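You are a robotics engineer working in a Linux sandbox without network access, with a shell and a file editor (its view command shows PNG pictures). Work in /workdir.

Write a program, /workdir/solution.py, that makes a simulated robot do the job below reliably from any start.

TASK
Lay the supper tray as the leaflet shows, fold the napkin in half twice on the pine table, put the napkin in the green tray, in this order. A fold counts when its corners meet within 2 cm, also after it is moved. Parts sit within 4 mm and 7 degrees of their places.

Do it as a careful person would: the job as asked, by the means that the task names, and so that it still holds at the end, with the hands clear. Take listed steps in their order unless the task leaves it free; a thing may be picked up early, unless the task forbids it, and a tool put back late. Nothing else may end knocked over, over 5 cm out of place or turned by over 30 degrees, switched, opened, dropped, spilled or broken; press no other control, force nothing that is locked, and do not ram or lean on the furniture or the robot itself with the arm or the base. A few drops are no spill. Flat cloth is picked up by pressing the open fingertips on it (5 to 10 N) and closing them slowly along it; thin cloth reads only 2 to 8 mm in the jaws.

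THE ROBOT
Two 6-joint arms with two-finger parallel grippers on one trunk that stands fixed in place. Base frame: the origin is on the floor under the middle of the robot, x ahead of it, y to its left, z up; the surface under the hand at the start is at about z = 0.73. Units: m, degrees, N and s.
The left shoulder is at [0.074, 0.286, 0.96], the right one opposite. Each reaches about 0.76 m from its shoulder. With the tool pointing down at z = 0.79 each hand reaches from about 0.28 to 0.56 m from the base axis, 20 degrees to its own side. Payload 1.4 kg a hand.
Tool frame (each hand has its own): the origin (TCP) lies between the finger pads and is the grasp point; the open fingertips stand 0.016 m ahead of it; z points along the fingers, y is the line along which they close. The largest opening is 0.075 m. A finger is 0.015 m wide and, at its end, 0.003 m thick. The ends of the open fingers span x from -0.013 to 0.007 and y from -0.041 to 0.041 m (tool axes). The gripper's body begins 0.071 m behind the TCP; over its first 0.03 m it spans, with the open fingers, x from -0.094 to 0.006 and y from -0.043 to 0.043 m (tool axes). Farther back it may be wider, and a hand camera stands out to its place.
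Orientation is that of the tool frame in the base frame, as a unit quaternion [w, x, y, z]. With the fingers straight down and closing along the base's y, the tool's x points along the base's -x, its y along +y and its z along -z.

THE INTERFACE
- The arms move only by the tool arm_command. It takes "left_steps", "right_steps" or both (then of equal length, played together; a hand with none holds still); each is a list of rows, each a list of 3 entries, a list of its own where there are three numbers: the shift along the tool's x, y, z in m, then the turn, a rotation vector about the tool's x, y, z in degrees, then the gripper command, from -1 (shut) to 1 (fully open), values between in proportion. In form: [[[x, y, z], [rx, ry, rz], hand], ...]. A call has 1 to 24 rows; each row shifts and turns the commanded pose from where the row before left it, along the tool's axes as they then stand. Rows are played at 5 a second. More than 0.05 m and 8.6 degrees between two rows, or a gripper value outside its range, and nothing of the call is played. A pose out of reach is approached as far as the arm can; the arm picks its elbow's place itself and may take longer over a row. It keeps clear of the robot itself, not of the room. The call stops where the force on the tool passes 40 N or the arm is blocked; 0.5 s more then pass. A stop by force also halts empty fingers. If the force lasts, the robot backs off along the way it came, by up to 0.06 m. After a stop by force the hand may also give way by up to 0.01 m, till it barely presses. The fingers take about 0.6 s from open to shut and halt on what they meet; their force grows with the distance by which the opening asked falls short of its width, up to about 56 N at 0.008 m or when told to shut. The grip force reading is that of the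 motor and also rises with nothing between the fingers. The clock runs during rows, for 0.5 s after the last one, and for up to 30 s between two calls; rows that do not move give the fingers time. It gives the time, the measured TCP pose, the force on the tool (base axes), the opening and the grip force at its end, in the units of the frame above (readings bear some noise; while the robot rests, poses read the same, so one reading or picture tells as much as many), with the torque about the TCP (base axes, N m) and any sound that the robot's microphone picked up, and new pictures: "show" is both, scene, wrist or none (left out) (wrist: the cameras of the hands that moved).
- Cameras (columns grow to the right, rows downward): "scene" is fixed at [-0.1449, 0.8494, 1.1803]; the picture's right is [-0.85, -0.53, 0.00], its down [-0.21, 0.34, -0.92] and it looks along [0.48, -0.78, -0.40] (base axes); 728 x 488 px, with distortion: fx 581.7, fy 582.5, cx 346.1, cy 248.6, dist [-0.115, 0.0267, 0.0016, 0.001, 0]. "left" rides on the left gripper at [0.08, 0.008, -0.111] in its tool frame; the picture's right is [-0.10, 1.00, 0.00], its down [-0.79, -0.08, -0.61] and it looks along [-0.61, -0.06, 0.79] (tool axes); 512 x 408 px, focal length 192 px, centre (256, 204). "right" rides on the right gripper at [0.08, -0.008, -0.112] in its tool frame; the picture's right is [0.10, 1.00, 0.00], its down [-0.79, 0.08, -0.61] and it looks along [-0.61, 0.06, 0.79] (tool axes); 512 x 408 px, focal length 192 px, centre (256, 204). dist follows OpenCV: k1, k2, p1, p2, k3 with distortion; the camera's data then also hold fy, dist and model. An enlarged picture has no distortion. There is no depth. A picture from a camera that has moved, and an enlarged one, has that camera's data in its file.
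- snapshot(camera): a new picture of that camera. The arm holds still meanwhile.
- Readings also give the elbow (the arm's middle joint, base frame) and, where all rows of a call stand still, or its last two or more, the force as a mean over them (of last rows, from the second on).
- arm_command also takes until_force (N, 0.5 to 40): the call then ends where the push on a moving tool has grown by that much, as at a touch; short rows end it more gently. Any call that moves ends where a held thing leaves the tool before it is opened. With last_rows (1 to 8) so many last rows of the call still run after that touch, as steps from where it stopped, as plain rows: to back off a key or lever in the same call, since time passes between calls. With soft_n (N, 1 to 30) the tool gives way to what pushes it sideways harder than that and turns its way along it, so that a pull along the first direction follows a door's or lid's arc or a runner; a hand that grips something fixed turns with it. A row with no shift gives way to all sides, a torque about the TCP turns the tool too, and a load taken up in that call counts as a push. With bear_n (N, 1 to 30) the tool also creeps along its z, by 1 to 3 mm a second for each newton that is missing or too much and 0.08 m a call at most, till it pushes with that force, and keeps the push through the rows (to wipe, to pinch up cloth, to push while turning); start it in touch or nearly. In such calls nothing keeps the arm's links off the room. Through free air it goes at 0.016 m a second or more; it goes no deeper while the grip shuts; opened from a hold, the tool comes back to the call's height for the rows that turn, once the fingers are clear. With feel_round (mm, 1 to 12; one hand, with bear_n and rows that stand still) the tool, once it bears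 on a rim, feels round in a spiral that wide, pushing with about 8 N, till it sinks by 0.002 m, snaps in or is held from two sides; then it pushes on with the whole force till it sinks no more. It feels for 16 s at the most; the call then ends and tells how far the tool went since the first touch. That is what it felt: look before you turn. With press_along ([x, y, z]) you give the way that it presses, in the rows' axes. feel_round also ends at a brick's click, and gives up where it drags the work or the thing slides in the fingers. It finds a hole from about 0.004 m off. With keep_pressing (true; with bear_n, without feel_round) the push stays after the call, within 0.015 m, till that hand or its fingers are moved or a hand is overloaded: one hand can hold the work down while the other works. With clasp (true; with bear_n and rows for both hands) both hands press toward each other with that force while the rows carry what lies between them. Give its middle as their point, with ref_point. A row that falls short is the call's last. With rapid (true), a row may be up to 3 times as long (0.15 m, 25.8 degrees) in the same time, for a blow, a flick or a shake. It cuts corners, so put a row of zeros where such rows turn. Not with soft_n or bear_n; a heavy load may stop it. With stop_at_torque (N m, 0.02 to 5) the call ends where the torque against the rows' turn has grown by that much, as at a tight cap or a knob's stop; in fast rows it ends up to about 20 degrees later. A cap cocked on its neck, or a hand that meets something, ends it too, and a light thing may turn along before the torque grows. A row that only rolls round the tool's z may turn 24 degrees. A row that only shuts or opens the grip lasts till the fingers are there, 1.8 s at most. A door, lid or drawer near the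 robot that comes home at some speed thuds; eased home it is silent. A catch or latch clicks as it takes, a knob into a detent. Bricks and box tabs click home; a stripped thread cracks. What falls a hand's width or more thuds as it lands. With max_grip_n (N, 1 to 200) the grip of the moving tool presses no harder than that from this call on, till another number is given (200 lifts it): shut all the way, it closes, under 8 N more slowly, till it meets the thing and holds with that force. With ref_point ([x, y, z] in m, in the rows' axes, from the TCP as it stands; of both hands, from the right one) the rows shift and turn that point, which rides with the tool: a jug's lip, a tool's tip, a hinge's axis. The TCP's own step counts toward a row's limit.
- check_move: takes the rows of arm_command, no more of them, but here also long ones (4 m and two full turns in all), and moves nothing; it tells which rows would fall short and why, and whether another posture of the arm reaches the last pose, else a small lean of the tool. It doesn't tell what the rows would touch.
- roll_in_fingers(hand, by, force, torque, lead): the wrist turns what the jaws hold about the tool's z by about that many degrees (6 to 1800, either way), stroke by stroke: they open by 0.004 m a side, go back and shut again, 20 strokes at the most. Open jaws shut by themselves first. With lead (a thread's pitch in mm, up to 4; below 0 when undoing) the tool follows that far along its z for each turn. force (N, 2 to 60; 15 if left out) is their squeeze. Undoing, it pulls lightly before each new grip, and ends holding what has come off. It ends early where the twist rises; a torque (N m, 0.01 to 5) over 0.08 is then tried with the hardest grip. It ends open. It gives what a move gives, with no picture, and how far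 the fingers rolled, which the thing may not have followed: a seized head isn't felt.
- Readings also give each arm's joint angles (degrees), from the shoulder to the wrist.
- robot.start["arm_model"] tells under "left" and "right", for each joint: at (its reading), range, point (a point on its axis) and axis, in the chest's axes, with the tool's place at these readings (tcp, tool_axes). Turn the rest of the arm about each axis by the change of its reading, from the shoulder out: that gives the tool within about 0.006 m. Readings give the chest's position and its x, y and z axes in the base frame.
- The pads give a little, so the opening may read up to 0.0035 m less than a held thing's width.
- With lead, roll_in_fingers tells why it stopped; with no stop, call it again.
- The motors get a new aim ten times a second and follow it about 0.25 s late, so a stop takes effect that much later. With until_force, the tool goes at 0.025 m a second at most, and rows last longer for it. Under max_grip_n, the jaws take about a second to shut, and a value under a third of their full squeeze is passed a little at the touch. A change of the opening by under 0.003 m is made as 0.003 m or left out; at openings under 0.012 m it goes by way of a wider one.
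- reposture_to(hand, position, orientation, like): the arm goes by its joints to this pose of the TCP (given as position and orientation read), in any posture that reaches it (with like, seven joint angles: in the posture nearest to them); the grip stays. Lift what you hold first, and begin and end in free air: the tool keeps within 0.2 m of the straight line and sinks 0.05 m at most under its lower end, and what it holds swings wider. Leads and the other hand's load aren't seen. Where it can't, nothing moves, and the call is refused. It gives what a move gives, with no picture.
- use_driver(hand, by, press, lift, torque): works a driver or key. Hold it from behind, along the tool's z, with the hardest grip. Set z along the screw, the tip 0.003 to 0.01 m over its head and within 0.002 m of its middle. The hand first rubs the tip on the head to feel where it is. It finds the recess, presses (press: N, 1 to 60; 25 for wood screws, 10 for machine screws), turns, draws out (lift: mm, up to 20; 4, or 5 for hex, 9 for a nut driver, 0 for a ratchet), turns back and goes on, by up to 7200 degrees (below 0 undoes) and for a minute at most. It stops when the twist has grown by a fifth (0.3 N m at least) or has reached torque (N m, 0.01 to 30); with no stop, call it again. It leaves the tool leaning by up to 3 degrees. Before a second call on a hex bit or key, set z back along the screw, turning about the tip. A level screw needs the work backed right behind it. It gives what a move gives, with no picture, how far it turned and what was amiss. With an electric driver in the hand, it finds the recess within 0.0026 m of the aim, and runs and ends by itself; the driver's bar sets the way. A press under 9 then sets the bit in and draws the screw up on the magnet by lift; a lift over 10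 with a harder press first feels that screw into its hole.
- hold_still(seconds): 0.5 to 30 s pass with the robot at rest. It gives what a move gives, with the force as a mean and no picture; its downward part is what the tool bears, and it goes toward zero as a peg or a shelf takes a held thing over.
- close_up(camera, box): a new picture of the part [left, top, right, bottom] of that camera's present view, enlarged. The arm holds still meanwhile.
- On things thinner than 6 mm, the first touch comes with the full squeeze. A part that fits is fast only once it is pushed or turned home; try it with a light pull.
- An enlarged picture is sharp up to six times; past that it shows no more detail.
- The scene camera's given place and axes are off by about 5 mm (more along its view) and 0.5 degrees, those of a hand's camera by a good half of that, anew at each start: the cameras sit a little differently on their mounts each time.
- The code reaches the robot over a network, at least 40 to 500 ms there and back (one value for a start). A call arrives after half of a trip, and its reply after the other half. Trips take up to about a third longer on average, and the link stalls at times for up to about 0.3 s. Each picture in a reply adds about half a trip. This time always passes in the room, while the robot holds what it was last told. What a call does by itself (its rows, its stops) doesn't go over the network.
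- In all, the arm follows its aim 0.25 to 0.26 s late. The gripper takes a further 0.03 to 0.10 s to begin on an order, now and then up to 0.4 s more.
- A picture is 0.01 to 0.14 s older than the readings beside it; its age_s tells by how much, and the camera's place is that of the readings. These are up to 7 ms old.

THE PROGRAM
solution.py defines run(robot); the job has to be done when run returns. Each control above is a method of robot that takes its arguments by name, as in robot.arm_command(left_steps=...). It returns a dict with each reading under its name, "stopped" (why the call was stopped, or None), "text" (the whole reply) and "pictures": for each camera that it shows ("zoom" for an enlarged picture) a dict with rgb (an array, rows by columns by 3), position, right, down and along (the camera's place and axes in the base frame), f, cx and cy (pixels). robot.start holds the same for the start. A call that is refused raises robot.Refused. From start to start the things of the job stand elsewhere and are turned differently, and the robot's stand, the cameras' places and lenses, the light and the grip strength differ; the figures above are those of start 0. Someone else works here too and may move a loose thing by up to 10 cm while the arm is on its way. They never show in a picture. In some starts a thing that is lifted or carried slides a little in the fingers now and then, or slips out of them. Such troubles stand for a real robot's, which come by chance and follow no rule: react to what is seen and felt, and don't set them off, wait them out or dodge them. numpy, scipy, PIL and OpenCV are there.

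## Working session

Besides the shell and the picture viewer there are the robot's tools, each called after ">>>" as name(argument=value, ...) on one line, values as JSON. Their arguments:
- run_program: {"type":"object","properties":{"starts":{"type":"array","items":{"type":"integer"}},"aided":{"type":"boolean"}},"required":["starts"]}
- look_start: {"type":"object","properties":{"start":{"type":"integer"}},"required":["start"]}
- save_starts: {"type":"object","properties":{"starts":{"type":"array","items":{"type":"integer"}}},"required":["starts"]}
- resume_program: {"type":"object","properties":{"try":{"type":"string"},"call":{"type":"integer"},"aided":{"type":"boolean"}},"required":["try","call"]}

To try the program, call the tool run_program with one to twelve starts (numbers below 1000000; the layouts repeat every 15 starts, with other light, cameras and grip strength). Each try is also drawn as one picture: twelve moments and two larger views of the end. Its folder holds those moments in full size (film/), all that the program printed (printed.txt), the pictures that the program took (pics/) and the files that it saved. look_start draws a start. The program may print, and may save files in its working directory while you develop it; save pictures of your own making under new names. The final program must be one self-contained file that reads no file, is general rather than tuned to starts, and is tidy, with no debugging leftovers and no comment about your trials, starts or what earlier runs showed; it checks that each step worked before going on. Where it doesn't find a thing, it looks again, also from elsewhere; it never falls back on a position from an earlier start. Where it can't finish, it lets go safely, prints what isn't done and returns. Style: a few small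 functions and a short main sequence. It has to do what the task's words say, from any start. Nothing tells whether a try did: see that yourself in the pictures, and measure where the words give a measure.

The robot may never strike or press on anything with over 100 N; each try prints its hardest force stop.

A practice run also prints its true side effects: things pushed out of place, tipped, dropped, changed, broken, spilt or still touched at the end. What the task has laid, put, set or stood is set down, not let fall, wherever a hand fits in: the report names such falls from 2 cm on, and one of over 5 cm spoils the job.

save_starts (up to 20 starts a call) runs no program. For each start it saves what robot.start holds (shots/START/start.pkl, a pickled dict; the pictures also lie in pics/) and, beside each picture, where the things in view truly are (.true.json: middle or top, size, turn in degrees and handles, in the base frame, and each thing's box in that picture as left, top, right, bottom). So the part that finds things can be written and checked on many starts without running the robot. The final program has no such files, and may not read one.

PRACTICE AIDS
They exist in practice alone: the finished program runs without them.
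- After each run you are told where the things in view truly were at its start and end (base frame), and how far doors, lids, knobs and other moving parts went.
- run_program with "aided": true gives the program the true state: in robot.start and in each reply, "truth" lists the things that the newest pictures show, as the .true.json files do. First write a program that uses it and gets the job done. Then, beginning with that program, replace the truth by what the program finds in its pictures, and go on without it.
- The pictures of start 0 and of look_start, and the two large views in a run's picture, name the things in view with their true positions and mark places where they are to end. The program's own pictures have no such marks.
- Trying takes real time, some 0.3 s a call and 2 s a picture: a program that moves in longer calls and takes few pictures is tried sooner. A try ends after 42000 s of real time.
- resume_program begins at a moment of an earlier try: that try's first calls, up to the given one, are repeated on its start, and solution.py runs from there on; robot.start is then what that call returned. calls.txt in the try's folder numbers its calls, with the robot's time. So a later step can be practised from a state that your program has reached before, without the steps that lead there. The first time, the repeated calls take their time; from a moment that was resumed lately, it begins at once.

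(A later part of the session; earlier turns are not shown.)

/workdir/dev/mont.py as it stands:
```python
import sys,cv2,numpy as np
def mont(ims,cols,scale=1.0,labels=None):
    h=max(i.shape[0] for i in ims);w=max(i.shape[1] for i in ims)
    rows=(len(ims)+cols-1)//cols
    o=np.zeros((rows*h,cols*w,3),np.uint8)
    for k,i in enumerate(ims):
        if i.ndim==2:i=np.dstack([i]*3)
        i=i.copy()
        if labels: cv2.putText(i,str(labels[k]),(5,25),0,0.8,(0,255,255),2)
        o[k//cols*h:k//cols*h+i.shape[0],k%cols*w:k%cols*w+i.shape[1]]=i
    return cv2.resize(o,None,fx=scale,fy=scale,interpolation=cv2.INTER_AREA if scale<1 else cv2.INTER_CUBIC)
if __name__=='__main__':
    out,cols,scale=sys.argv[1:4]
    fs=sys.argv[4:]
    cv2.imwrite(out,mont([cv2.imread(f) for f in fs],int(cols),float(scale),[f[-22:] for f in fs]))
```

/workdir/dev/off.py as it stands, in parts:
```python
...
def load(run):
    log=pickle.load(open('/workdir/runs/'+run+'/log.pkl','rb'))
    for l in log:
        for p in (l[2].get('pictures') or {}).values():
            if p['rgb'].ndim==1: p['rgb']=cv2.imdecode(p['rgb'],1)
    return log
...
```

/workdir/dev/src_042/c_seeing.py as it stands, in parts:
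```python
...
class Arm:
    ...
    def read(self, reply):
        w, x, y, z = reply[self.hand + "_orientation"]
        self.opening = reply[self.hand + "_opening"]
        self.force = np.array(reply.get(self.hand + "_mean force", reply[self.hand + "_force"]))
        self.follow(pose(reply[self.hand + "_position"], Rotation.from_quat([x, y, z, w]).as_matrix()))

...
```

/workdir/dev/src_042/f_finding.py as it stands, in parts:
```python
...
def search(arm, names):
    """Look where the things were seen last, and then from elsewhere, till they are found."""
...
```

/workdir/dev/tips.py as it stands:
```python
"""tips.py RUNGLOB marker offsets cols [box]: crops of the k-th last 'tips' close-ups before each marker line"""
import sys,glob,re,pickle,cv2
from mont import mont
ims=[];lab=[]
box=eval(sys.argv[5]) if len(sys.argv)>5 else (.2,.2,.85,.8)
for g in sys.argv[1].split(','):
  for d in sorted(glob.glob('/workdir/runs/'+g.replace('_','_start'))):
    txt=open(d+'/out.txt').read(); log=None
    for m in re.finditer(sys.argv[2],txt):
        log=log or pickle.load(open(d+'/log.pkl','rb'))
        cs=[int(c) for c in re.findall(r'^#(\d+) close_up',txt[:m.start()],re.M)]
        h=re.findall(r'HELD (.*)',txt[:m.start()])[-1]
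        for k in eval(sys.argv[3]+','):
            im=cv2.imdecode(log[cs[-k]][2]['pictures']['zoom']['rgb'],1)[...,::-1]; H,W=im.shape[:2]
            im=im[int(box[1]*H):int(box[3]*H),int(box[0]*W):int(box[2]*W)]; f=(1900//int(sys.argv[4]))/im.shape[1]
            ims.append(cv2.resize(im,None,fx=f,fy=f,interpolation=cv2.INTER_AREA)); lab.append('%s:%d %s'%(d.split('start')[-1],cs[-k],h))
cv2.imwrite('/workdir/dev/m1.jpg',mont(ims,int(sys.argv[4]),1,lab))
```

>>> run_program(starts=[210,211,212,213,214,216,218,219,220,223,227,229], aided=true)

```text
start 210: the program ran to its end; ended at 347 s after 295 calls; force stops 0; side effects: none; picture: runs/042_start210/film.png
truly, at the start (base frame, m): rice bowl middle [0.555, -0.229, 0.757], turned 175.0 degrees; relish dish middle [0.62, -0.396, 0.743], turned 120.0 degrees; tea cup middle [0.498, -0.352, 0.759], turned 41.0 degrees; long chopstick middle [0.271, 0.068, 0.747], turned 75.0 degrees; long chopstick middle [0.308, 0.058, 0.747], turned 75.0 degrees; napkin middle [0.53, 0.02, 0.73], its own corners [[0.693, -0.151, 0.731], [0.698, 0.172, 0.731], [0.376, 0.184, 0.731], [0.37, -0.138, 0.731]], 100% lying open; pine table top [0.598, -0.01, 0.73], turned 90.0 degrees; basket top [0.486, 0.309, 0.735], turned -77.0 degrees; chopstick stand middle [0.29, 0.063, 0.736], turned -105.0 degrees; supper tray middle [0.333, -0.285, 0.742], turned -90.0 degrees; green tray middle [0.486, 0.309, 0.745], turned -77.0 degrees
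truly, at the end (base frame, m): rice bowl middle [0.356, -0.208, 0.762], turned 175.0 degrees; relish dish middle [0.365, -0.303, 0.748], turned -165.0 degrees; tea cup middle [0.362, -0.378, 0.764], turned 41.0 degrees; long chopstick middle [0.282, -0.287, 0.753], turned 90.0 degrees; long chopstick middle [0.273, -0.287, 0.753], turned 89.0 degrees; napkin middle [0.483, 0.316, 0.738], its own corners [[0.574, 0.249, 0.736], [0.573, 0.253, 0.737], [0.571, 0.263, 0.741], [0.569, 0.259, 0.736]], 27% lying open; pine table top [0.598, -0.01, 0.73], turned 90.0 degrees; basket top [0.486, 0.309, 0.735], turned -77.0 degrees; chopstick stand middle [0.29, 0.063, 0.736], turned -105.0 degrees; supper tray middle [0.333, -0.285, 0.742], turned -90.0 degrees; green tray middle [0.486, 0.309, 0.745], turned -77.0 degrees

start 211: the program ran to its end; ended at 601 s after 397 calls; force stops 0; side effects: none; picture: runs/042_start211/film.png
truly, at the start (base frame, m): rice bowl middle [0.477, -0.196, 0.757], turned 130.0 degrees; relish dish middle [0.606, -0.365, 0.743], turned -120.0 degrees; tea cup middle [0.466, -0.363, 0.759], turned 29.0 degrees; long chopstick middle [0.221, 0.05, 0.747], turned 74.0 degrees; long chopstick middle [0.257, 0.04, 0.747], turned 74.0 degrees; napkin middle [0.42, 0.042, 0.734], its own corners [[0.575, -0.134, 0.731], [0.593, 0.187, 0.731], [0.283, 0.211, 0.759], [0.253, -0.107, 0.731]], 100% lying open; pine table top [0.548, -0.01, 0.73], turned 90.0 degrees; basket top [0.294, 0.297, 0.735], turned -102.0 degrees; chopstick stand middle [0.239, 0.045, 0.736], turned -106.0 degrees; supper tray middle [0.283, -0.285, 0.742], turned -90.0 degrees; green tray middle [0.294, 0.297, 0.745], turned -102.0 degrees
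truly, at the end (base frame, m): rice bowl middle [0.305, -0.208, 0.762], turned 131.0 degrees; relish dish middle [0.314, -0.302, 0.748], turned -121.0 degrees; tea cup middle [0.313, -0.378, 0.764], turned 30.0 degrees; long chopstick middle [0.233, -0.287, 0.753], turned 90.0 degrees; long chopstick middle [0.223, -0.287, 0.753], turned 90.0 degrees; napkin middle [0.296, 0.301, 0.739], its own corners [[0.365, 0.212, 0.737], [0.367, 0.215, 0.737], [0.369, 0.226, 0.738], [0.364, 0.222, 0.736]], 26% lying open; pine table top [0.548, -0.01, 0.73], turned 90.0 degrees; basket top [0.294, 0.297, 0.735], turned -102.0 degrees; chopstick stand middle [0.239, 0.045, 0.736], turned -106.0 degrees; green tray middle [0.294, 0.297, 0.745], turned -102.0 degrees; supper tray middle [0.283, -0.285, 0.742], turned -90.0 degrees

start 212: the program ran to its end; ended at 530 s after 389 calls; force stops 0; side effects: none; picture: runs/042_start212/film.png
truly, at the start (base frame, m): rice bowl middle [0.527, -0.211, 0.757], turned 98.0 degrees; relish dish middle [0.48, -0.416, 0.743], turned 88.0 degrees; tea cup middle [0.563, -0.382, 0.759], turned 96.0 degrees; long chopstick middle [0.27, -0.046, 0.747], turned 100.0 degrees; long chopstick middle [0.308, -0.04, 0.747], turned 100.0 degrees; napkin middle [0.457, 0.002, 0.736], its own corners [[0.628, -0.159, 0.731], [0.611, 0.164, 0.732], [0.297, 0.149, 0.75], [0.314, -0.163, 0.755]], 98% lying open; pine table top [0.598, -0.06, 0.73], turned 90.0 degrees; basket top [0.368, 0.228, 0.735], turned -87.0 degrees; supper tray middle [0.333, -0.335, 0.742], turned -90.0 degrees; chopstick stand middle [0.289, -0.043, 0.736], turned -80.0 degrees; green tray middle [0.368, 0.228, 0.745], turned -87.0 degrees
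truly, at the end (base frame, m): rice bowl middle [0.354, -0.258, 0.762], turned 98.0 degrees; relish dish middle [0.362, -0.351, 0.748], turned 88.0 degrees; tea cup middle [0.362, -0.429, 0.764], turned 92.0 degrees; long chopstick middle [0.272, -0.335, 0.753], turned 89.0 degrees; long chopstick middle [0.281, -0.335, 0.753], turned 90.0 degrees; napkin middle [0.364, 0.222, 0.739], its own corners [[0.455, 0.155, 0.736], [0.457, 0.158, 0.737], [0.453, 0.176, 0.741], [0.448, 0.169, 0.736]], 27% lying open; pine table top [0.598, -0.06, 0.73], turned 90.0 degrees; basket top [0.368, 0.229, 0.735], turned -87.0 degrees; chopstick stand middle [0.289, -0.043, 0.736], turned -81.0 degrees; green tray middle [0.368, 0.229, 0.745], turned -87.0 degrees; supper tray middle [0.333, -0.335, 0.742], turned -90.0 degrees

start 213: the program ran to its end; ended at 389 s after 299 calls; force stops 0; side effects: none; picture: runs/042_start213/film.png
truly, at the start (base frame, m): rice bowl middle [0.502, -0.192, 0.757], turned 67.0 degrees; relish dish middle [0.44, -0.312, 0.743], turned 60.0 degrees; tea cup middle [0.56, -0.415, 0.759], turned -74.0 degrees; long chopstick middle [0.233, 0.084, 0.747], turned 101.0 degrees; long chopstick middle [0.271, 0.092, 0.747], turned 101.0 degrees; napkin middle [0.417, 0.042, 0.732], its own corners [[0.544, -0.157, 0.731], [0.61, 0.159, 0.731], [0.3, 0.223, 0.751], [0.233, -0.076, 0.731]], 100% lying open; pine table top [0.548, -0.01, 0.73], turned 90.0 degrees; basket top [0.363, 0.327, 0.735], turned -92.0 degrees; chopstick stand middle [0.252, 0.088, 0.736], turned -79.0 degrees; supper tray middle [0.283, -0.285, 0.742], turned -90.0 degrees; green tray middle [0.363, 0.327, 0.745], turned -92.0 degrees
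truly, at the end (base frame, m): rice bowl middle [0.306, -0.208, 0.762], turned 70.0 degrees; relish dish middle [0.314, -0.302, 0.748], turned 61.0 degrees; tea cup middle [0.314, -0.378, 0.764], turned -73.0 degrees; long chopstick middle [0.222, -0.285, 0.753], turned 90.0 degrees; long chopstick middle [0.232, -0.286, 0.753], turned 90.0 degrees; napkin middle [0.352, 0.315, 0.738], its own corners [[0.422, 0.226, 0.736], [0.426, 0.229, 0.737], [0.423, 0.245, 0.739], [0.414, 0.235, 0.736]], 27% lying open; pine table top [0.548, -0.01, 0.73], turned 90.0 degrees; basket top [0.363, 0.327, 0.735], turned -92.0 degrees; chopstick stand middle [0.252, 0.088, 0.736], turned -79.0 degrees; supper tray middle [0.283, -0.285, 0.742], turned -90.0 degrees; green tray middle [0.363, 0.327, 0.745], turned -92.0 degrees

start 214: the program ran to its end; ended at 460 s after 304 calls; force stops 0; side effects: none; picture: runs/042_start214/film.png
truly, at the start (base frame, m): rice bowl middle [0.593, -0.245, 0.757], turned -170.0 degrees; relish dish middle [0.555, -0.375, 0.743], turned 107.0 degrees; tea cup middle [0.656, -0.368, 0.759], turned 129.0 degrees; long chopstick middle [0.318, -0.061, 0.747], turned 112.0 degrees; long chopstick middle [0.354, -0.047, 0.747], turned 112.0 degrees; napkin middle [0.572, -0.002, 0.731], its own corners [[0.726, -0.18, 0.731], [0.748, 0.142, 0.731], [0.426, 0.169, 0.735], [0.405, -0.153, 0.731]], 100% lying open; pine table top [0.648, -0.06, 0.73], turned 90.0 degrees; basket top [0.424, 0.273, 0.735], turned -80.0 degrees; chopstick stand middle [0.336, -0.054, 0.736], turned -68.0 degrees; supper tray middle [0.383, -0.335, 0.742], turned -90.0 degrees; green tray middle [0.424, 0.273, 0.745], turned -80.0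 degrees
truly, at the end (base frame, m): rice bowl middle [0.406, -0.258, 0.762], turned -169.0 degrees; relish dish middle [0.415, -0.353, 0.748], turned 107.0 degrees; tea cup middle [0.413, -0.43, 0.764], turned 115.0 degrees; long chopstick middle [0.321, -0.336, 0.753], turned 90.0 degrees; long chopstick middle [0.331, -0.336, 0.753], turned 90.0 degrees; napkin middle [0.556, -0.109, 0.735], its own corners [[0.662, -0.26, 0.731], [0.61, 0.002, 0.763], [0.603, 0.022, 0.735], [0.658, -0.241, 0.731]], 47% lying open; pine table top [0.648, -0.06, 0.73], turned 90.0 degrees; basket top [0.609, 0.125, 0.735], turned -84.0 degrees; supper tray middle [0.383, -0.335, 0.742], turned -90.0 degrees; chopstick stand middle [0.336, -0.054, 0.736], turned -68.0 degrees; green tray middle [0.609, 0.125, 0.745], turned -84.0 degrees

start 216: the program ran to its end; ended at 596 s after 356 calls; force stops 1, the hardest at 68 N; side effects: none; picture: runs/042_start216/film.png
truly, at the start (base frame, m): rice bowl middle [0.517, -0.218, 0.757], turned -164.0 degrees; relish dish middle [0.717, -0.376, 0.743], turned 162.0 degrees; tea cup middle [0.495, -0.363, 0.759], turned 15.0 degrees; long chopstick middle [0.286, -0.032, 0.747], turned 96.0 degrees; long chopstick middle [0.324, -0.028, 0.747], turned 96.0 degrees; napkin middle [0.481, -0.026, 0.74], its own corners [[0.608, -0.142, 0.731], [0.602, 0.091, 0.731], [0.378, 0.108, 0.731], [0.386, -0.133, 0.731]], 55% lying open; pine table top [0.598, -0.06, 0.73], turned 90.0 degrees; basket top [0.439, 0.25, 0.735], turned -102.0 degrees; chopstick stand middle [0.305, -0.03, 0.736], turned -84.0 degrees; supper tray middle [0.333, -0.335, 0.742], turned -90.0 degrees; green tray middle [0.439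, 0.25, 0.745], turned -102.0 degrees
truly, at the end (base frame, m): rice bowl middle [0.355, -0.257, 0.762], turned -162.0 degrees; relish dish middle [0.363, -0.352, 0.748], turned -153.0 degrees; tea cup middle [0.362, -0.428, 0.764], turned 16.0 degrees; long chopstick middle [0.27, -0.334, 0.753], turned 90.0 degrees; long chopstick middle [0.281, -0.334, 0.753], turned 90.0 degrees; napkin middle [0.435, 0.255, 0.739], its own corners [[0.51, 0.184, 0.736], [0.504, 0.157, 0.736], [0.507, 0.166, 0.738], [0.504, 0.197, 0.736]], 30% lying open; pine table top [0.598, -0.06, 0.73], turned 90.0 degrees; basket top [0.439, 0.25, 0.735], turned -102.0 degrees; chopstick stand middle [0.305, -0.03, 0.736], turned -84.0 degrees; supper tray middle [0.333, -0.335, 0.742], turned -90.0 degrees; green tray middle [0.439, 0.25, 0.745], turned -102.0 degrees

start 218: the program ran to its end; ended at 369 s after 283 calls; force stops 0; side effects: none; picture: runs/042_start218/film.png
truly, at the start (base frame, m): rice bowl middle [0.533, -0.195, 0.757], turned -135.0 degrees; relish dish middle [0.445, -0.322, 0.743], turned 145.0 degrees; tea cup middle [0.55, -0.338, 0.759], turned -26.0 degrees; long chopstick middle [0.235, 0.055, 0.747], turned 88.0 degrees; long chopstick middle [0.273, 0.053, 0.747], turned 88.0 degrees; napkin middle [0.487, 0.024, 0.731], its own corners [[0.653, -0.145, 0.731], [0.654, 0.178, 0.731], [0.331, 0.186, 0.731], [0.33, -0.137, 0.731]], 100% lying open; pine table top [0.548, -0.01, 0.73], turned 90.0 degrees; basket top [0.354, 0.319, 0.735], turned -100.0 degrees; supper tray middle [0.283, -0.285, 0.742], turned -90.0 degrees; chopstick stand middle [0.254, 0.054, 0.736], turned -92.0 degrees; green tray middle [0.354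, 0.319, 0.745], turned -100.0 degrees
truly, at the end (base frame, m): rice bowl middle [0.305, -0.208, 0.762], turned -132.0 degrees; relish dish middle [0.314, -0.302, 0.748], turned 145.0 degrees; tea cup middle [0.313, -0.379, 0.764], turned -26.0 degrees; long chopstick middle [0.221, -0.286, 0.753], turned 90.0 degrees; long chopstick middle [0.232, -0.285, 0.753], turned 90.0 degrees; napkin middle [0.358, 0.318, 0.739], its own corners [[0.428, 0.23, 0.736], [0.434, 0.236, 0.737], [0.431, 0.247, 0.739], [0.427, 0.241, 0.736]], 27% lying open; pine table top [0.548, -0.01, 0.73], turned 90.0 degrees; basket top [0.354, 0.319, 0.735], turned -100.0 degrees; chopstick stand middle [0.254, 0.054, 0.736], turned -92.0 degrees; green tray middle [0.354, 0.319, 0.745], turned -100.0 degrees; supper tray middle [0.283, -0.285, 0.742], turned -90.0 degrees

start 219: the program ran to its end; ended at 378 s after 312 calls; force stops 0; side effects: none; picture: runs/042_start219/film.png
truly, at the start (base frame, m): rice bowl middle [0.616, -0.17, 0.757], turned 131.0 degrees; tea cup middle [0.561, -0.358, 0.759], turned -165.0 degrees; long chopstick middle [0.319, 0.01, 0.747], turned 93.0 degrees; long chopstick middle [0.357, 0.012, 0.747], turned 93.0 degrees; napkin middle [0.54, 0.046, 0.732], its own corners [[0.688, -0.137, 0.731], [0.719, 0.184, 0.731], [0.404, 0.191, 0.768], [0.368, -0.093, 0.734]], 100% lying open; pine table top [0.648, -0.01, 0.73], turned 90.0 degrees; basket top [0.452, 0.296, 0.735], turned -90.0 degrees; chopstick stand middle [0.338, 0.011, 0.736], turned -87.0 degrees; supper tray middle [0.383, -0.285, 0.742], turned -90.0 degrees; green tray middle [0.452, 0.296, 0.745], turned -90.0 degrees
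truly, at the end (base frame, m): rice bowl middle [0.406, -0.207, 0.762], turned 135.0 degrees; relish dish middle [0.414, -0.302, 0.748], turned 171.0 degrees; tea cup middle [0.412, -0.379, 0.764], turned -164.0 degrees; long chopstick middle [0.323, -0.285, 0.753], turned 90.0 degrees; long chopstick middle [0.332, -0.285, 0.753], turned 90.0 degrees; napkin middle [0.442, 0.284, 0.74], its own corners [[0.513, 0.202, 0.736], [0.521, 0.204, 0.737], [0.525, 0.219, 0.738], [0.513, 0.211, 0.736]], 27% lying open; pine table top [0.648, -0.01, 0.73], turned 90.0 degrees; basket top [0.452, 0.296, 0.735], turned -90.0 degrees; chopstick stand middle [0.338, 0.011, 0.736], turned -87.0 degrees; supper tray middle [0.383, -0.285, 0.742], turned -90.0 degrees; green tray middle [0.452, 0.296, 0.745], turned -90.0 degrees

start 220: the program ran to its end; ended at 570 s after 382 calls; force stops 0; side effects: none; picture: runs/042_start220/film.png
truly, at the start (base frame, m): rice bowl middle [0.601, -0.277, 0.757], turned 127.0 degrees; relish dish middle [0.547, -0.458, 0.743], turned 118.0 degrees; tea cup middle [0.65, -0.457, 0.759], turned 7.0 degrees; long chopstick middle [0.338, -0.084, 0.747], turned 94.0 degrees; long chopstick middle [0.376, -0.081, 0.747], turned 94.0 degrees; napkin middle [0.521, -0.045, 0.735], its own corners [[0.669, -0.227, 0.731], [0.698, 0.095, 0.731], [0.385, 0.123, 0.751], [0.356, -0.188, 0.741]], 100% lying open; pine table top [0.648, -0.11, 0.73], turned 90.0 degrees; basket top [0.413, 0.197, 0.735], turned -92.0 degrees; chopstick stand middle [0.357, -0.082, 0.736], turned -86.0 degrees; supper tray middle [0.383, -0.385, 0.742], turned -90.0 degrees; green tray middle [0.413, 0.197, 0.745], turned -92.0 degrees
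truly, at the end (base frame, m): rice bowl middle [0.406, -0.307, 0.762], turned 130.0 degrees; relish dish middle [0.412, -0.403, 0.748], turned 103.0 degrees; tea cup middle [0.411, -0.479, 0.764], turned -9.0 degrees; long chopstick middle [0.323, -0.384, 0.753], turned 90.0 degrees; long chopstick middle [0.333, -0.384, 0.753], turned 90.0 degrees; napkin middle [0.407, 0.184, 0.738], its own corners [[0.476, 0.094, 0.742], [0.48, 0.097, 0.742], [0.474, 0.116, 0.741], [0.475, 0.111, 0.736]], 28% lying open; pine table top [0.648, -0.11, 0.73], turned 90.0 degrees; basket top [0.413, 0.197, 0.735], turned -92.0 degrees; chopstick stand middle [0.357, -0.082, 0.736], turned -86.0 degrees; green tray middle [0.413, 0.197, 0.745], turned -92.0 degrees; supper tray middle [0.383, -0.385, 0.742], turned -90.0 degrees

start 223: the program ran to its end; ended at 338 s after 340 calls; force stops 0; side effects: none; picture: runs/042_start223/film.png
truly, at the start (base frame, m): rice bowl middle [0.527, -0.175, 0.757], turned 95.0 degrees; relish dish middle [0.569, -0.304, 0.743], turned 71.0 degrees; tea cup middle [0.52, -0.417, 0.759], turned -30.0 degrees; long chopstick middle [0.225, 0.083, 0.747], turned 114.0 degrees; long chopstick middle [0.26, 0.098, 0.747], turned 114.0 degrees; napkin middle [0.453, 0.034, 0.731], its own corners [[0.646, -0.102, 0.731], [0.589, 0.216, 0.731], [0.271, 0.164, 0.731], [0.328, -0.147, 0.741]], 100% lying open; pine table top [0.548, -0.01, 0.73], turned 90.0 degrees; basket top [0.353, 0.321, 0.735], turned -91.0 degrees; chopstick stand middle [0.242, 0.091, 0.736], turned -66.0 degrees; supper tray middle [0.283, -0.285, 0.742], turned -90.0 degrees; green tray middle [0.353, 0.321, 0.745], turned -91.0 degrees
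truly, at the end (base frame, m): rice bowl middle [0.306, -0.207, 0.762], turned 98.0 degrees; relish dish middle [0.312, -0.301, 0.748], turned 87.0 degrees; tea cup middle [0.312, -0.379, 0.764], turned -29.0 degrees; long chopstick middle [0.222, -0.285, 0.753], turned 90.0 degrees; long chopstick middle [0.234, -0.285, 0.753], turned 90.0 degrees; napkin middle [0.348, 0.325, 0.739], its own corners [[0.429, 0.247, 0.736], [0.433, 0.252, 0.737], [0.432, 0.262, 0.738], [0.425, 0.256, 0.736]], 27% lying open; pine table top [0.548, -0.01, 0.73], turned 90.0 degrees; basket top [0.353, 0.321, 0.735], turned -91.0 degrees; chopstick stand middle [0.242, 0.091, 0.736], turned -66.0 degrees; supper tray middle [0.283, -0.285, 0.742], turned -90.0 degrees; green tray middle [0.353, 0.321, 0.745], turned -91.0 degrees

start 227: the program ran to its end; ended at 383 s after 316 calls; force stops 0; side effects: none; picture: runs/042_start227/film.png
truly, at the start (base frame, m): rice bowl middle [0.527, -0.211, 0.757], turned 98.0 degrees; relish dish middle [0.48, -0.416, 0.743], turned 88.0 degrees; tea cup middle [0.563, -0.382, 0.759], turned 96.0 degrees; long chopstick middle [0.27, -0.046, 0.747], turned 100.0 degrees; long chopstick middle [0.308, -0.04, 0.747], turned 100.0 degrees; napkin middle [0.457, 0.002, 0.736], its own corners [[0.628, -0.159, 0.731], [0.611, 0.164, 0.732], [0.297, 0.149, 0.75], [0.314, -0.163, 0.755]], 98% lying open; pine table top [0.598, -0.06, 0.73], turned 90.0 degrees; basket top [0.368, 0.228, 0.735], turned -87.0 degrees; supper tray middle [0.333, -0.335, 0.742], turned -90.0 degrees; chopstick stand middle [0.289, -0.043, 0.736], turned -80.0 degrees; green tray middle [0.368, 0.228, 0.745], turned -87.0 degrees
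truly, at the end (base frame, m): rice bowl middle [0.356, -0.256, 0.762], turned 98.0 degrees; relish dish middle [0.364, -0.351, 0.748], turned 88.0 degrees; tea cup middle [0.361, -0.429, 0.764], turned 96.0 degrees; long chopstick middle [0.271, -0.336, 0.753], turned 89.0 degrees; long chopstick middle [0.283, -0.335, 0.753], turned 90.0 degrees; napkin middle [0.364, 0.227, 0.739], its own corners [[0.45, 0.17, 0.737], [0.451, 0.144, 0.736], [0.445, 0.144, 0.737], [0.441, 0.176, 0.736]], 29% lying open; pine table top [0.598, -0.06, 0.73], turned 90.0 degrees; basket top [0.368, 0.229, 0.735], turned -87.0 degrees; green tray middle [0.368, 0.229, 0.745], turned -87.0 degrees; supper tray middle [0.333, -0.335, 0.742], turned -90.0 degrees; chopstick stand middle [0.289, -0.043, 0.736], turned -80.0 degrees

start 229: the program ran to its end; ended at 582 s after 401 calls; force stops 0; side effects: none; picture: runs/042_start229/film.png
truly, at the start (base frame, m): rice bowl middle [0.593, -0.245, 0.757], turned -170.0 degrees; relish dish middle [0.555, -0.375, 0.743], turned 107.0 degrees; tea cup middle [0.656, -0.368, 0.759], turned 129.0 degrees; long chopstick middle [0.318, -0.061, 0.747], turned 112.0 degrees; long chopstick middle [0.354, -0.047, 0.747], turned 112.0 degrees; napkin middle [0.572, -0.002, 0.731], its own corners [[0.726, -0.18, 0.731], [0.748, 0.142, 0.731], [0.426, 0.169, 0.735], [0.405, -0.153, 0.731]], 100% lying open; pine table top [0.648, -0.06, 0.73], turned 90.0 degrees; basket top [0.424, 0.273, 0.735], turned -80.0 degrees; supper tray middle [0.383, -0.335, 0.742], turned -90.0 degrees; chopstick stand middle [0.336, -0.054, 0.736], turned -68.0 degrees; green tray middle [0.424, 0.273, 0.745], turned -80.0 degrees
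truly, at the end (base frame, m): rice bowl middle [0.406, -0.257, 0.762], turned -168.0 degrees; relish dish middle [0.415, -0.352, 0.748], turned 108.0 degrees; tea cup middle [0.412, -0.429, 0.764], turned 115.0 degrees; long chopstick middle [0.321, -0.333, 0.753], turned 90.0 degrees; long chopstick middle [0.331, -0.333, 0.753], turned 90.0 degrees; napkin middle [0.426, 0.267, 0.739], its own corners [[0.517, 0.204, 0.736], [0.522, 0.205, 0.738], [0.515, 0.22, 0.739], [0.509, 0.212, 0.736]], 28% lying open; pine table top [0.648, -0.06, 0.73], turned 90.0 degrees; basket top [0.425, 0.264, 0.735], turned -80.0 degrees; chopstick stand middle [0.336, -0.054, 0.736], turned -68.0 degrees; green tray middle [0.425, 0.264, 0.745], turned -80.0 degrees; supper tray middle [0.383, -0.335, 0.742], turned -90.0 degrees
```

```bash
cd /workdir
python3 dev/nap.py 042 | grep -vE "NOTE (end|inside)|gathered|scooped|down|creased|carried" | cut -c1-140
```

```text
== 210 layout 0
      HELD [1.7, 1.7] [10.7, 13.2]
  #213 pinched  sides 287.0 280.0 top 0.75
  #218 FOLD1    c2-c1 [-8  7 -1] c3-c0 [-3 11  0] top 0.744
      HELD [10.5] [4.4]
      HELD [2.7] [17.7]
  #250 FOLD2    c0 [ 613 -275  731] c1[ 1 -7  1] c2[-3  8 15] c3[-6 11  0] max 20 top 0.756
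      HELD 2.0
  #276 held     c0 [ 612 -276  731] c1[0 1 1] c2[-3 14 12] c3[-5 11  0] max 18 top 0.758
  #295 TRAY     c0 [574 249 736] c1[-1  4  1] c2[-3 14  5] c3[-5 10  0] max 15 top 0.757
== 211 layout 1
      Trying the relish dish again: the relish dish is no longer there
      HELD [1.6, 2.0] [10.2, 11.8]
  #329 pinched  sides 286.0 279.0 top 0.749
  #334 FOLD1    c2-c1 [-3  7 -1] c3-c0 [-2  7 -1] top 0.745
      HELD [2.3] [6.5]
  #352 FOLD2    c0 [ 551 -290  731] c1[ 6 -5  2] c2[5 6 3] c3[-2  8  0] max 15 top 0.753
      HELD 2.0
  #378 held     c0 [ 552 -285  731] c1[6 0 1] c2[ 7 13  3] c3[-3  8  0] max 15 top 0.758
  #397 TRAY     c0 [365 212 737] c1[2 3 0] c2[ 4 14  1] c3[-1 10 -1] max 14 top 0.759
== 212 layout 2
      Trying the tea cup again: the tea cup is no longer there
      Trying again: the napkin does not come to lie flat and free
      HELD [1.7, 1.7] [13.1, 10.8]
  #320 pinched  sides 284.0 282.0 top 0.747
  #325 FOLD1    c2-c1 [-6  1 -3] c3-c0 [-2 13  0] top 0.744
      HELD [2.7] [8.4]
  #344 FOLD2    c0 [ 608 -291  731] c1[  0 -10   0] c2[-4 13 12] c3[-4 14  0] max 26 top 0.755
      HELD 1.7
  #370 held     c0 [ 605 -293  731] c1[ 3 -6  0] c2[-2 14 10] c3[-4 15  0] max 22 top 0.757
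  #389 TRAY     c0 [455 155 736] c1[2 3 1] c2[-2 21  5] c3[-7 14  0] max 21 top 0.755
== 213 layout 3
      HELD [1.5, 1.9] [11.6, 10.4]
  #230 pinched  sides 283.0 278.0 top 0.748
  #235 FOLD1    c2-c1 [-7  7 -1] c3-c0 [-5  8 -1] top 0.744
      HELD [2.7] [6.2]
  #254 FOLD2    c0 [ 551 -291  731] c1[ 6 -3  1] c2[0 9 4] c3[-8  8  0] max 17 top 0.75
      HELD 1.1
  #280 held     c0 [ 550 -292  731] c1[6 1 1] c2[ 0 13  3] c3[-8  8  0] max 15 top 0.758
  #299 TRAY     c0 [422 226 736] c1[4 3 1] c2[ 1 19  3] c3[-8  9  0] max 19 top 0.753
== 214 layout 4
      HELD [2.0, 1.7] [6.9, 13.6]
  #244 pinched  sides 281.0 282.0 top 0.749
  #249 FOLD1    c2-c1 [-16  18 -11] c3-c0 [-4 25  0] top 0.768
      Trying again: a pose is out of reach
  #253 FOLD1    c2-c1 [-16  18 -11] c3-c0 [-4 25  0] top 0.768
      Trying again: a stroke was stopped: stopped in row 7 (right hand): the held thing left the tool; the commanded pose is n
  #261 FOLD1    c2-c1 [-14   7 -17] c3-c0 [-4 21  0] top 0.774
      HELD [5.7] [9.7]
      HELD [5.2] [7.8]
      HELD [5.2] [9.1]
      Trying again: the fingers do not hold the two layers neatly
      Trying again: the napkin's corners do not meet
      Trying again: the napkin's corners do not meet
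      Not done: the second fold, putting the napkin in the green tray (the napkin's corners do not meet)
== 216 layout 6
      HELD [1.5, 2.3] [6.6, 11.4]
  #220 pinched  sides 287.0 237.0 top 0.76
  #224 smoothed c0 [ 722 -205  731] c1[ -6 312   0] c2[-318  290    0] c3[-256  -23    0] max 430 top 0.753
      Trying again: the fingers do not hold the napkin's middle line
      HELD [1.9, 1.9] [9.4, 5.8]
  #240 pinched  sides 284.0 242.0 top 0.75
  #244 smoothed c0 [ 734 -190  731] c1[-31 314   0] c2[-341  268    0] c3[-248  -36    0] max 433 top 0.752
      Trying again: the fingers do not hold the napkin's middle line
      Trying again: a pose is out of reach
      Trying again: a move was stopped: stopped in row 13 (left hand): the arm was blocked; the commanded pose is now the meas
      Trying again: a stroke was stopped: stopped in row 3 (left hand): the force on the tool passed its limit at 68 N (the re
      HELD [1.9, 1.9] [6.2, 9.9]
  #274 pinched  sides 284.0 266.0 top 0.748
  #279 FOLD1    c2-c1 [-5  9  0] c3-c0 [-8 11  0] top 0.745
      HELD [8.4] [11.0]
      HELD [2.3] [7.9]
  #311 FOLD2    c0 [ 605 -296  731] c1[ -3 -33   0] c2[-13 -33  16] c3[-9 11  0] max 46 top 0.763
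      HELD 2.3
  #337 held     c0 [ 604 -292  731] c1[ -3 -34   0] c2[ -7 -29  13] c3[-9 11  0] max 45 top 0.763
  #356 TRAY     c0 [510 184 736] c1[ -6 -27   0] c2[ -3 -18   2] c3[-6 13  0] max 40 top 0.76
== 218 layout 8
      HELD [1.8, 1.8] [11.8, 10.2]
  #215 pinched  sides 289.0 282.0 top 0.746
  #220 FOLD1    c2-c1 [-3  6 -1] c3-c0 [-1  7 -1] top 0.744
      HELD [2.7] [10.1]
  #238 FOLD2    c0 [ 542 -289  731] c1[ 8 -1  1] c2[1 7 3] c3[0 8 0] max 12 top 0.763
      HELD 2.1
  #264 held     c0 [ 543 -284  731] c1[7 1 1] c2[ 2 12  3] c3[-1  9  0] max 12 top 0.761
  #283 TRAY     c0 [428 230 736] c1[6 6 1] c2[ 3 17  3] c3[-1 11  0] max 17 top 0.759
== 219 layout 9
      HELD [1.9, 1.8] [7.5, 11.3]
  #224 pinched  sides 285.0 281.0 top 0.749
  #229 FOLD1    c2-c1 [-3  6  0] c3-c0 [-2  7 -1] top 0.745
      HELD [2.7] [6.1]
  #247 FOLD2    c0 [ 678 -294  731] c1[ 7 -6  1] c2[ 5 -1  3] c3[-3  7  0] max 16 top 0.76
      Trying again: the napkin is out of reach
  #267 FOLD2    c0 [ 679 -290  731] c1[ 9 -2  2] c2[8 3 3] c3[-3  7  0] max 15 top 0.758
      HELD 1.4
  #293 held     c0 [ 680 -296  731] c1[ 9 -2  2] c2[8 3 3] c3[-3  7  0] max 15 top 0.757
  #312 TRAY     c0 [513 202 736] c1[8 2 1] c2[12 17  2] c3[0 9 0] max 20 top 0.77
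== 220 layout 10
      HELD [1.9, 1.7] [9.5, 9.4]
  #230 pinched  sides 284.0 275.0 top 0.75
  #234 smoothed c0 [ 726 -248  731] c1[  9 317   0] c2[-298  325    0] c3[-300    7    0] max 440 top 0.743
      Trying again: the fingers do not hold the napkin's middle line
      HELD [1.9, 1.9] [14.0, 9.8]
  #256 pinched  sides 285.0 271.0 top 0.756
  #260 smoothed c0 [ 726 -243  731] c1[-11 317   0] c2[-312  310    0] c3[-288   -4    0] max 439 top 0.746
      Trying again: the fingers do not hold the napkin's middle line
      HELD [1.9, 1.7] [7.8, 10.8]
  #276 pinched  sides 275.0 279.0 top 0.751
  #281 FOLD1    c2-c1 [-10  12   0] c3-c0 [-15  27   0] top 0.754
      HELD [2.4] [8.7]
  #299 FOLD2    c0 [ 664 -280  731] c1[ 7 -6  0] c2[-9  7  4] c3[-19  27  -1] max 42 top 0.76
      HELD 0.0
  #325 held     c0 [ 664 -280  731] c1[ 9 -2  0] c2[-5  9  4] c3[-20  28  -1] max 41 top 0.75
      HELD 0.0
  #332 held     c0 [ 664 -297  731] c1[10 -2  0] c2[-4  9  4] c3[-19  28  -1] max 41 top 0.753
      Trying again: a pose is out of reach
  #337 FOLD2    c0 [ 664 -297  731] c1[10 -2  0] c2[-4  9  4] c3[-19  28  -1] max 41 top 0.753
      HELD 1.2
  #363 held     c0 [ 666 -298  731] c1[ 9 -1  0] c2[-5  9  5] c3[-21  28  -1] max 41 top 0.758
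  #382 TRAY     c0 [476  94 742] c1[4 3 0] c2[-2 22 -1] c3[-1 17 -6] max 22 top 0.753
== 223 layout 13
      HELD [1.6, 1.6] [11.7, 11.1]
  #272 pinched  sides 285.0 282.0 top 0.749
  #277 FOLD1    c2-c1 [-4  6 -1] c3-c0 [-4  6 -1] top 0.744
      HELD [2.5] [6.9]
  #295 FOLD2    c0 [ 551 -289  731] c1[ 4 -5  1] c2[2 5 3] c3[-4  7  0] max 14 top 0.756
      HELD 2.0
  #321 held     c0 [ 553 -284  731] c1[3 0 1] c2[ 2 11  3] c3[-5  7  0] max 11 top 0.756
  #340 TRAY     c0 [429 247 736] c1[4 5 1] c2[ 3 15  2] c3[-4  9  0] max 15 top 0.756
== 227 layout 2
      HELD [1.8, 1.8] [12.5, 11.1]
  #247 pinched  sides 284.0 277.0 top 0.753
  #252 FOLD1    c2-c1 [-6  7 -1] c3-c0 [-7  9  0] top 0.744
      HELD [2.3] [8.5]
  #271 FOLD2    c0 [ 613 -289  732] c1[  1 -34  -1] c2[ -7 -36   3] c3[-9  8 -1] max 44 top 0.764
      HELD 2.1
  #297 held     c0 [ 614 -294  732] c1[  1 -28  -1] c2[ -6 -29  -1] c3[-9  8 -1] max 37 top 0.758
  #316 TRAY     c0 [450 170 737] c1[  1 -26  -1] c2[ -5 -26   0] c3[-9  6 -1] max 33 top 0.76
== 229 layout 4
      Trying again: the napkin does not come to lie flat and free
      HELD [1.9, 1.9] [8.3, 11.6]
  #318 pinched  sides 282.0 281.0 top 0.75
      Trying again: a pose is out of reach
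      HELD [1.8, 1.7] [9.7, 12.1]
  #333 pinched  sides 283.0 281.0 top 0.748
  #338 FOLD1    c2-c1 [-3  3  0] c3-c0 [-6  7  0] top 0.746
      HELD [2.6] [7.8]
  #356 FOLD2    c0 [ 669 -286  731] c1[ 3 -5  1] c2[-4 12 13] c3[-8  7  0] max 21 top 0.757
      HELD 1.7
  #382 held     c0 [ 670 -294  731] c1[ 4 -3  1] c2[-3 15 13] c3[-8  7  0] max 22 top 0.755
  #401 TRAY     c0 [517 204 736] c1[5 1 2] c2[-2 16  3] c3[-8  8  0] max 16 top 0.762
```

```bash
cd /workdir && for s in 227 216 213; do echo == $s; awk '/napkin FOLD1/{p=1} p&&/NOTE ends|HELD|napkin (scooped|down|FOLD)|corners \[|drift/{print} /napkin FOLD2/{p=0}' runs/042_start$s/out.txt | tail -12 | cut -c1-150; done; cd dev; python3 tips.py '042_227,042_216,042_213' 'napkin scooped' 3,2,1 6
```

```text
== 227
  napkin FOLD1 [[0.611, -0.296, 0.731], [0.584, 0.025, 0.732], [0.578, 0.032, 0.731], [0.604, -0.287, 0.731]] 0.744 0.53
   NOTE ends [-254.    1.]
   drift press [ 0.8 -0.9  4.8][-0.1  0.  -0.1]
   drift ease [0.4 2.1 0.1][ 0.5 -0.1  0. ]
   HELD [2.3] [8.5]
  napkin scooped [[0.612, -0.285, 0.732], [0.558, 0.031, 0.733], [0.559, 0.035, 0.731], [0.603, -0.279, 0.731]] 0.762 0.49
   NOTE ends [  7. 176.]
  napkin down [[0.613, -0.289, 0.731], [0.574, -0.21, 0.751], [0.575, -0.208, 0.744], [0.604, -0.281, 0.731]] 0.78 0.24
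   corners [[619, -137], [440, -156], [485, -342], [609, -325]] [1, 1, 1, 1]
  napkin FOLD2 [[0.613, -0.289, 0.732], [0.614, -0.323, 0.731], [0.606, -0.325, 0.735], [0.604, -0.281, 0.731]] 0.764 0.29
== 216
   drift ease [0.5 2.8 0.2][ 0.7 -0.2  0.1]
   HELD [8.4] [11.0]
  napkin scooped [[0.607, -0.299, 0.731], [0.561, 0.019, 0.746], [0.559, 0.026, 0.731], [0.598, -0.29, 0.731]] 0.765 0.51
   NOTE ends [-255.   -0.]
   drift press [-0.5 -1.7  0.9][ 0.1  0.4 -0. ]
   drift ease [ 0.   1.4 -0.2][ 0.2 -0.   0.1]
   HELD [2.3] [7.9]
  napkin scooped [[0.605, -0.292, 0.731], [0.559, 0.017, 0.755], [0.551, 0.025, 0.731], [0.597, -0.284, 0.731]] 0.76 0.5
   NOTE ends [ 17. 188.]
  napkin down [[0.605, -0.294, 0.731], [0.575, -0.218, 0.769], [0.562, -0.216, 0.738], [0.596, -0.285, 0.731]] 0.78 0.26
   corners [[623, -143], [448, -148], [451, -289], [609, -330]] [1, 1, 1, 1]
  napkin FOLD2 [[0.605, -0.296, 0.731], [0.602, -0.329, 0.731], [0.592, -0.329, 0.747], [0.596, -0.285, 0.731]] 0.763 0.26
== 213
  napkin FOLD1 [[0.55, -0.298, 0.732], [0.549, 0.024, 0.732], [0.542, 0.031, 0.731], [0.545, -0.29, 0.731]] 0.744 0.52
   NOTE ends [-259.   -1.]
   drift press [-2.   3.5  4.6][0.7 0.4 0.3]
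   drift ease [-0.3  3.6 -0.1][0.7 0.  0.1]
   HELD [2.7] [6.2]
  napkin scooped [[0.552, -0.285, 0.732], [0.523, 0.036, 0.732], [0.523, 0.038, 0.731], [0.545, -0.281, 0.731]] 0.766 0.48
   NOTE ends [  9. 183.]
  napkin down [[0.551, -0.292, 0.731], [0.52, -0.203, 0.754], [0.522, -0.204, 0.747], [0.543, -0.283, 0.731]] 0.781 0.26
   corners [[574, -122], [399, -130], [403, -303], [560, -297]] [1, 1, 1, 1]
  napkin FOLD2 [[0.551, -0.291, 0.731], [0.557, -0.294, 0.732], [0.551, -0.282, 0.735], [0.543, -0.283, 0.731]] 0.75 0.28
```

View /workdir/dev/m1.jpg

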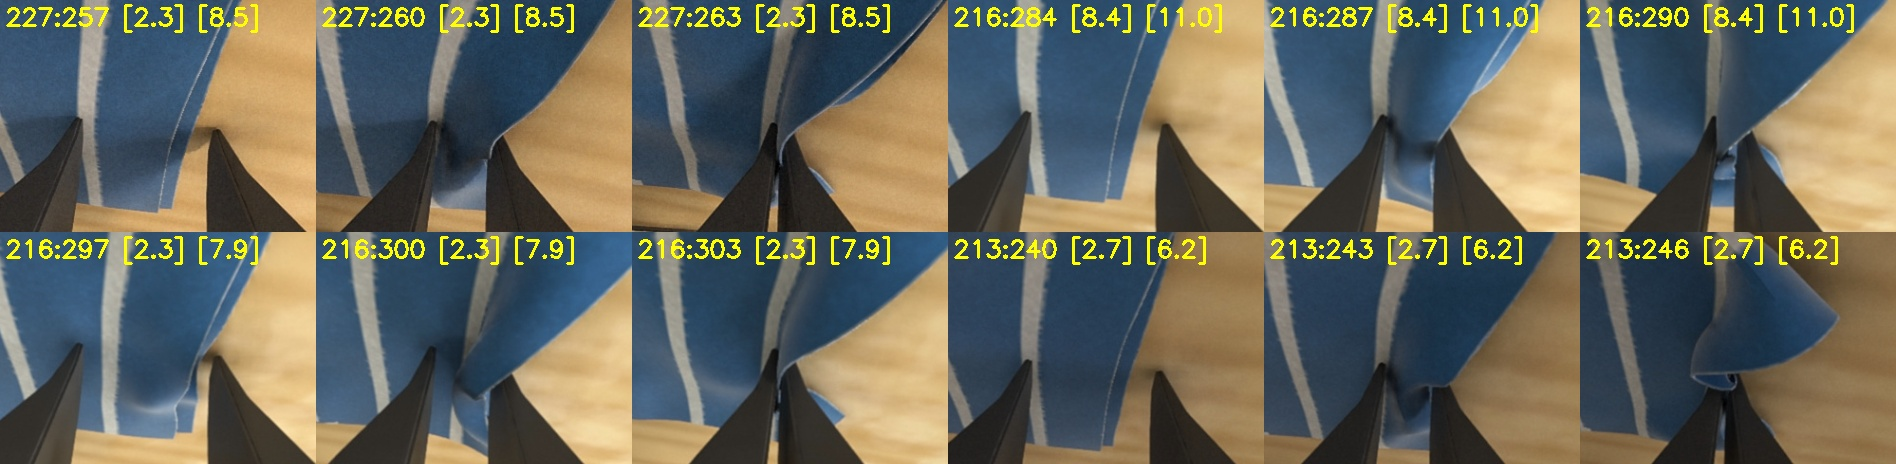

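```bash
cd /workdir/dev && cat > t88.py <<'E'
import glob,re,pickle,cv2,ast,numpy as np,sys
from mont import mont
rows=[]
for g in sys.argv[1:]:
  for d in sorted(glob.glob('/workdir/runs/%s_start*'%g)):
    txt=open(d+'/out.txt').read()
    m2=re.search(r'napkin FOLD2 (\[\[.*\]\])',txt)
    if not m2: continue
    m=list(re.finditer('napkin scooped',txt[:m2.start()]))[-1]; n=len(re.findall('napkin scooped',txt[:m2.start()]))
    log=pickle.load(open(d+'/log.pkl','rb'))
    cs=[int(c) for c in re.findall(r'^#(\d+) close_up',txt[:m.start()],re.M)]
    h=re.findall(r'HELD (.*)',txt[:m.start()])[-1]; dr=re.findall(r'drift press (\[.*?\])',txt[:m.start()])[-1]
    ends=re.findall(r'NOTE ends \[ *(\S+)',txt[m.start():m2.start()])
    c=np.array(ast.literal_eval(m2[1]))*1e3
    ims=[cv2.imdecode(log[cs[-k]][2]['pictures']['zoom']['rgb'],1)[...,::-1] for k in (3,2,1)]
    H,W=ims[0].shape[:2]
    ims=[cv2.resize(im[int(.3*H):int(.68*H),int(.25*W):int(.75*W)],(236,143),interpolation=cv2.INTER_AREA) for im in ims]
    rows.append((c[1,1]-c[0,1],c[2,1]-c[1,1],c[2,2]-c[0,2],d[-3:],n,h,dr,ends,np.vstack([ims[0],ims[2]])))
rows.sort(key=lambda r:r[0])
for r in rows: print('c1 %4.0f c2-c1 %3.0f z %2.0f'%r[:3],*r[3:8])
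cv2.imwrite('m1.jpg',mont([r[-1] for r in rows],8,1,['%s %d %d'%(r[3],r[0],r[1]) for r in rows]))
E
python3 t88.py 036 038 042
```

```text
c1  -34 c2-c1  -2 z  3 227 1 [2.3] [8.5] [ 0.8 -0.9  4.8] ['7.']
c1  -33 c2-c1   0 z 16 216 2 [2.3] [7.9] [-0.5 -1.7  0.9] ['17.']
c1  -12 c2-c1  13 z  3 184 2 [2.3] [5.9] [-0.9  0.8  1.1] ['19.']
c1  -10 c2-c1  13 z  3 182 2 [2.0] [11.1] [-1.9 -0.9  1.8] ['15.']
c1  -10 c2-c1  23 z 12 212 1 [2.7] [8.4] [ 0.7 -3.1  4. ] ['10.']
c1   -8 c2-c1   9 z  3 196 1 [2.8] [7.2] [-0.6 -0.4  3.8] ['7.']
c1   -8 c2-c1  12 z  2 201 1 [2.5] [7.7] [2.1 0.4 3.6] ['10.']
c1   -7 c2-c1  10 z 12 200 1 [3.0] [7.9] [-0.6 -2.2  2.2] ['12.']
c1   -7 c2-c1  15 z 15 210 2 [2.7] [17.7] [-0.8 -2.   0.7] ['26.']
c1   -6 c2-c1  12 z  5 180 1 [2.5] [8.7] [-0.4 -1.1  2.9] ['10.']
c1   -6 c2-c1  10 z  3 181 1 [2.4] [7.8] [-0.1  1.1  5.1] ['10.']
c1   -6 c2-c1   8 z  2 185 1 [2.6] [5.5] [ 0.  -1.2  3.7] ['10.']
c1   -6 c2-c1  13 z  3 203 1 [2.3] [10.2] [-0.   0.5  4.3] ['7.']
c1   -6 c2-c1   5 z  3 219 1 [2.7] [6.1] [ 1.  -1.1  2.9] ['9.']
c1   -6 c2-c1  13 z  4 220 1 [2.4] [8.7] [-1.  -2.9  2.5] ['12.']
c1   -5 c2-c1  11 z  3 211 1 [2.3] [6.5] [-1.1  0.6  4.2] ['7.']
c1   -5 c2-c1  10 z  3 223 1 [2.5] [6.9] [-1.2  2.1  4.6] ['9.']
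c1   -5 c2-c1  17 z 13 229 1 [2.6] [7.8] [ 0.3 -0.6  3. ] ['8.']
c1   -4 c2-c1  11 z  8 207 1 [2.9] [9.6] [ 0.6 -0.4  1.4] ['3.']
c1   -3 c2-c1  11 z 10 187 1 [2.7] [6.8] [-1.6 -2.6  3.1] ['8.']
c1   -3 c2-c1   9 z  3 189 2 [2.4] [10.2] [-0.6 -2.3  2. ] ['19.']
c1   -3 c2-c1  11 z  6 209 1 [2.4] [8.7] [-1.7  0.7  1.7] ['11.']
c1   -3 c2-c1  12 z  4 213 1 [2.7] [6.2] [-2.   3.5  4.6] ['9.']
c1   -2 c2-c1  11 z  6 191 1 [2.4] [6.9] [-2.9  3.2  3.8] ['9.']
c1   -2 c2-c1   9 z  4 198 1 [2.6] [5.3] [-1.7  1.1  3.5] ['8.']
c1   -1 c2-c1  10 z  2 186 1 [2.6] [10.3] [-0.9  0.3  3.4] ['11.']
c1   -1 c2-c1  11 z  1 197 1 [2.6] [8.0] [-3.2  1.3  4.2] ['9.']
c1   -1 c2-c1   8 z  3 218 1 [2.7] [10.1] [-0.8  0.5  4.4] ['10.']
c1    0 c2-c1  10 z  3 208 1 [2.7] [5.9] [-2.5  3.   3.6] ['9.']
c1    5 c2-c1   4 z  5 205 1 [2.2] [6.5] [-3.7  3.8  1.7] ['14.']
c1   11 c2-c1  -4 z 26 190 1 [2.1] [8.0] [ 2.4 -2.2  4.1] ['8.']
```

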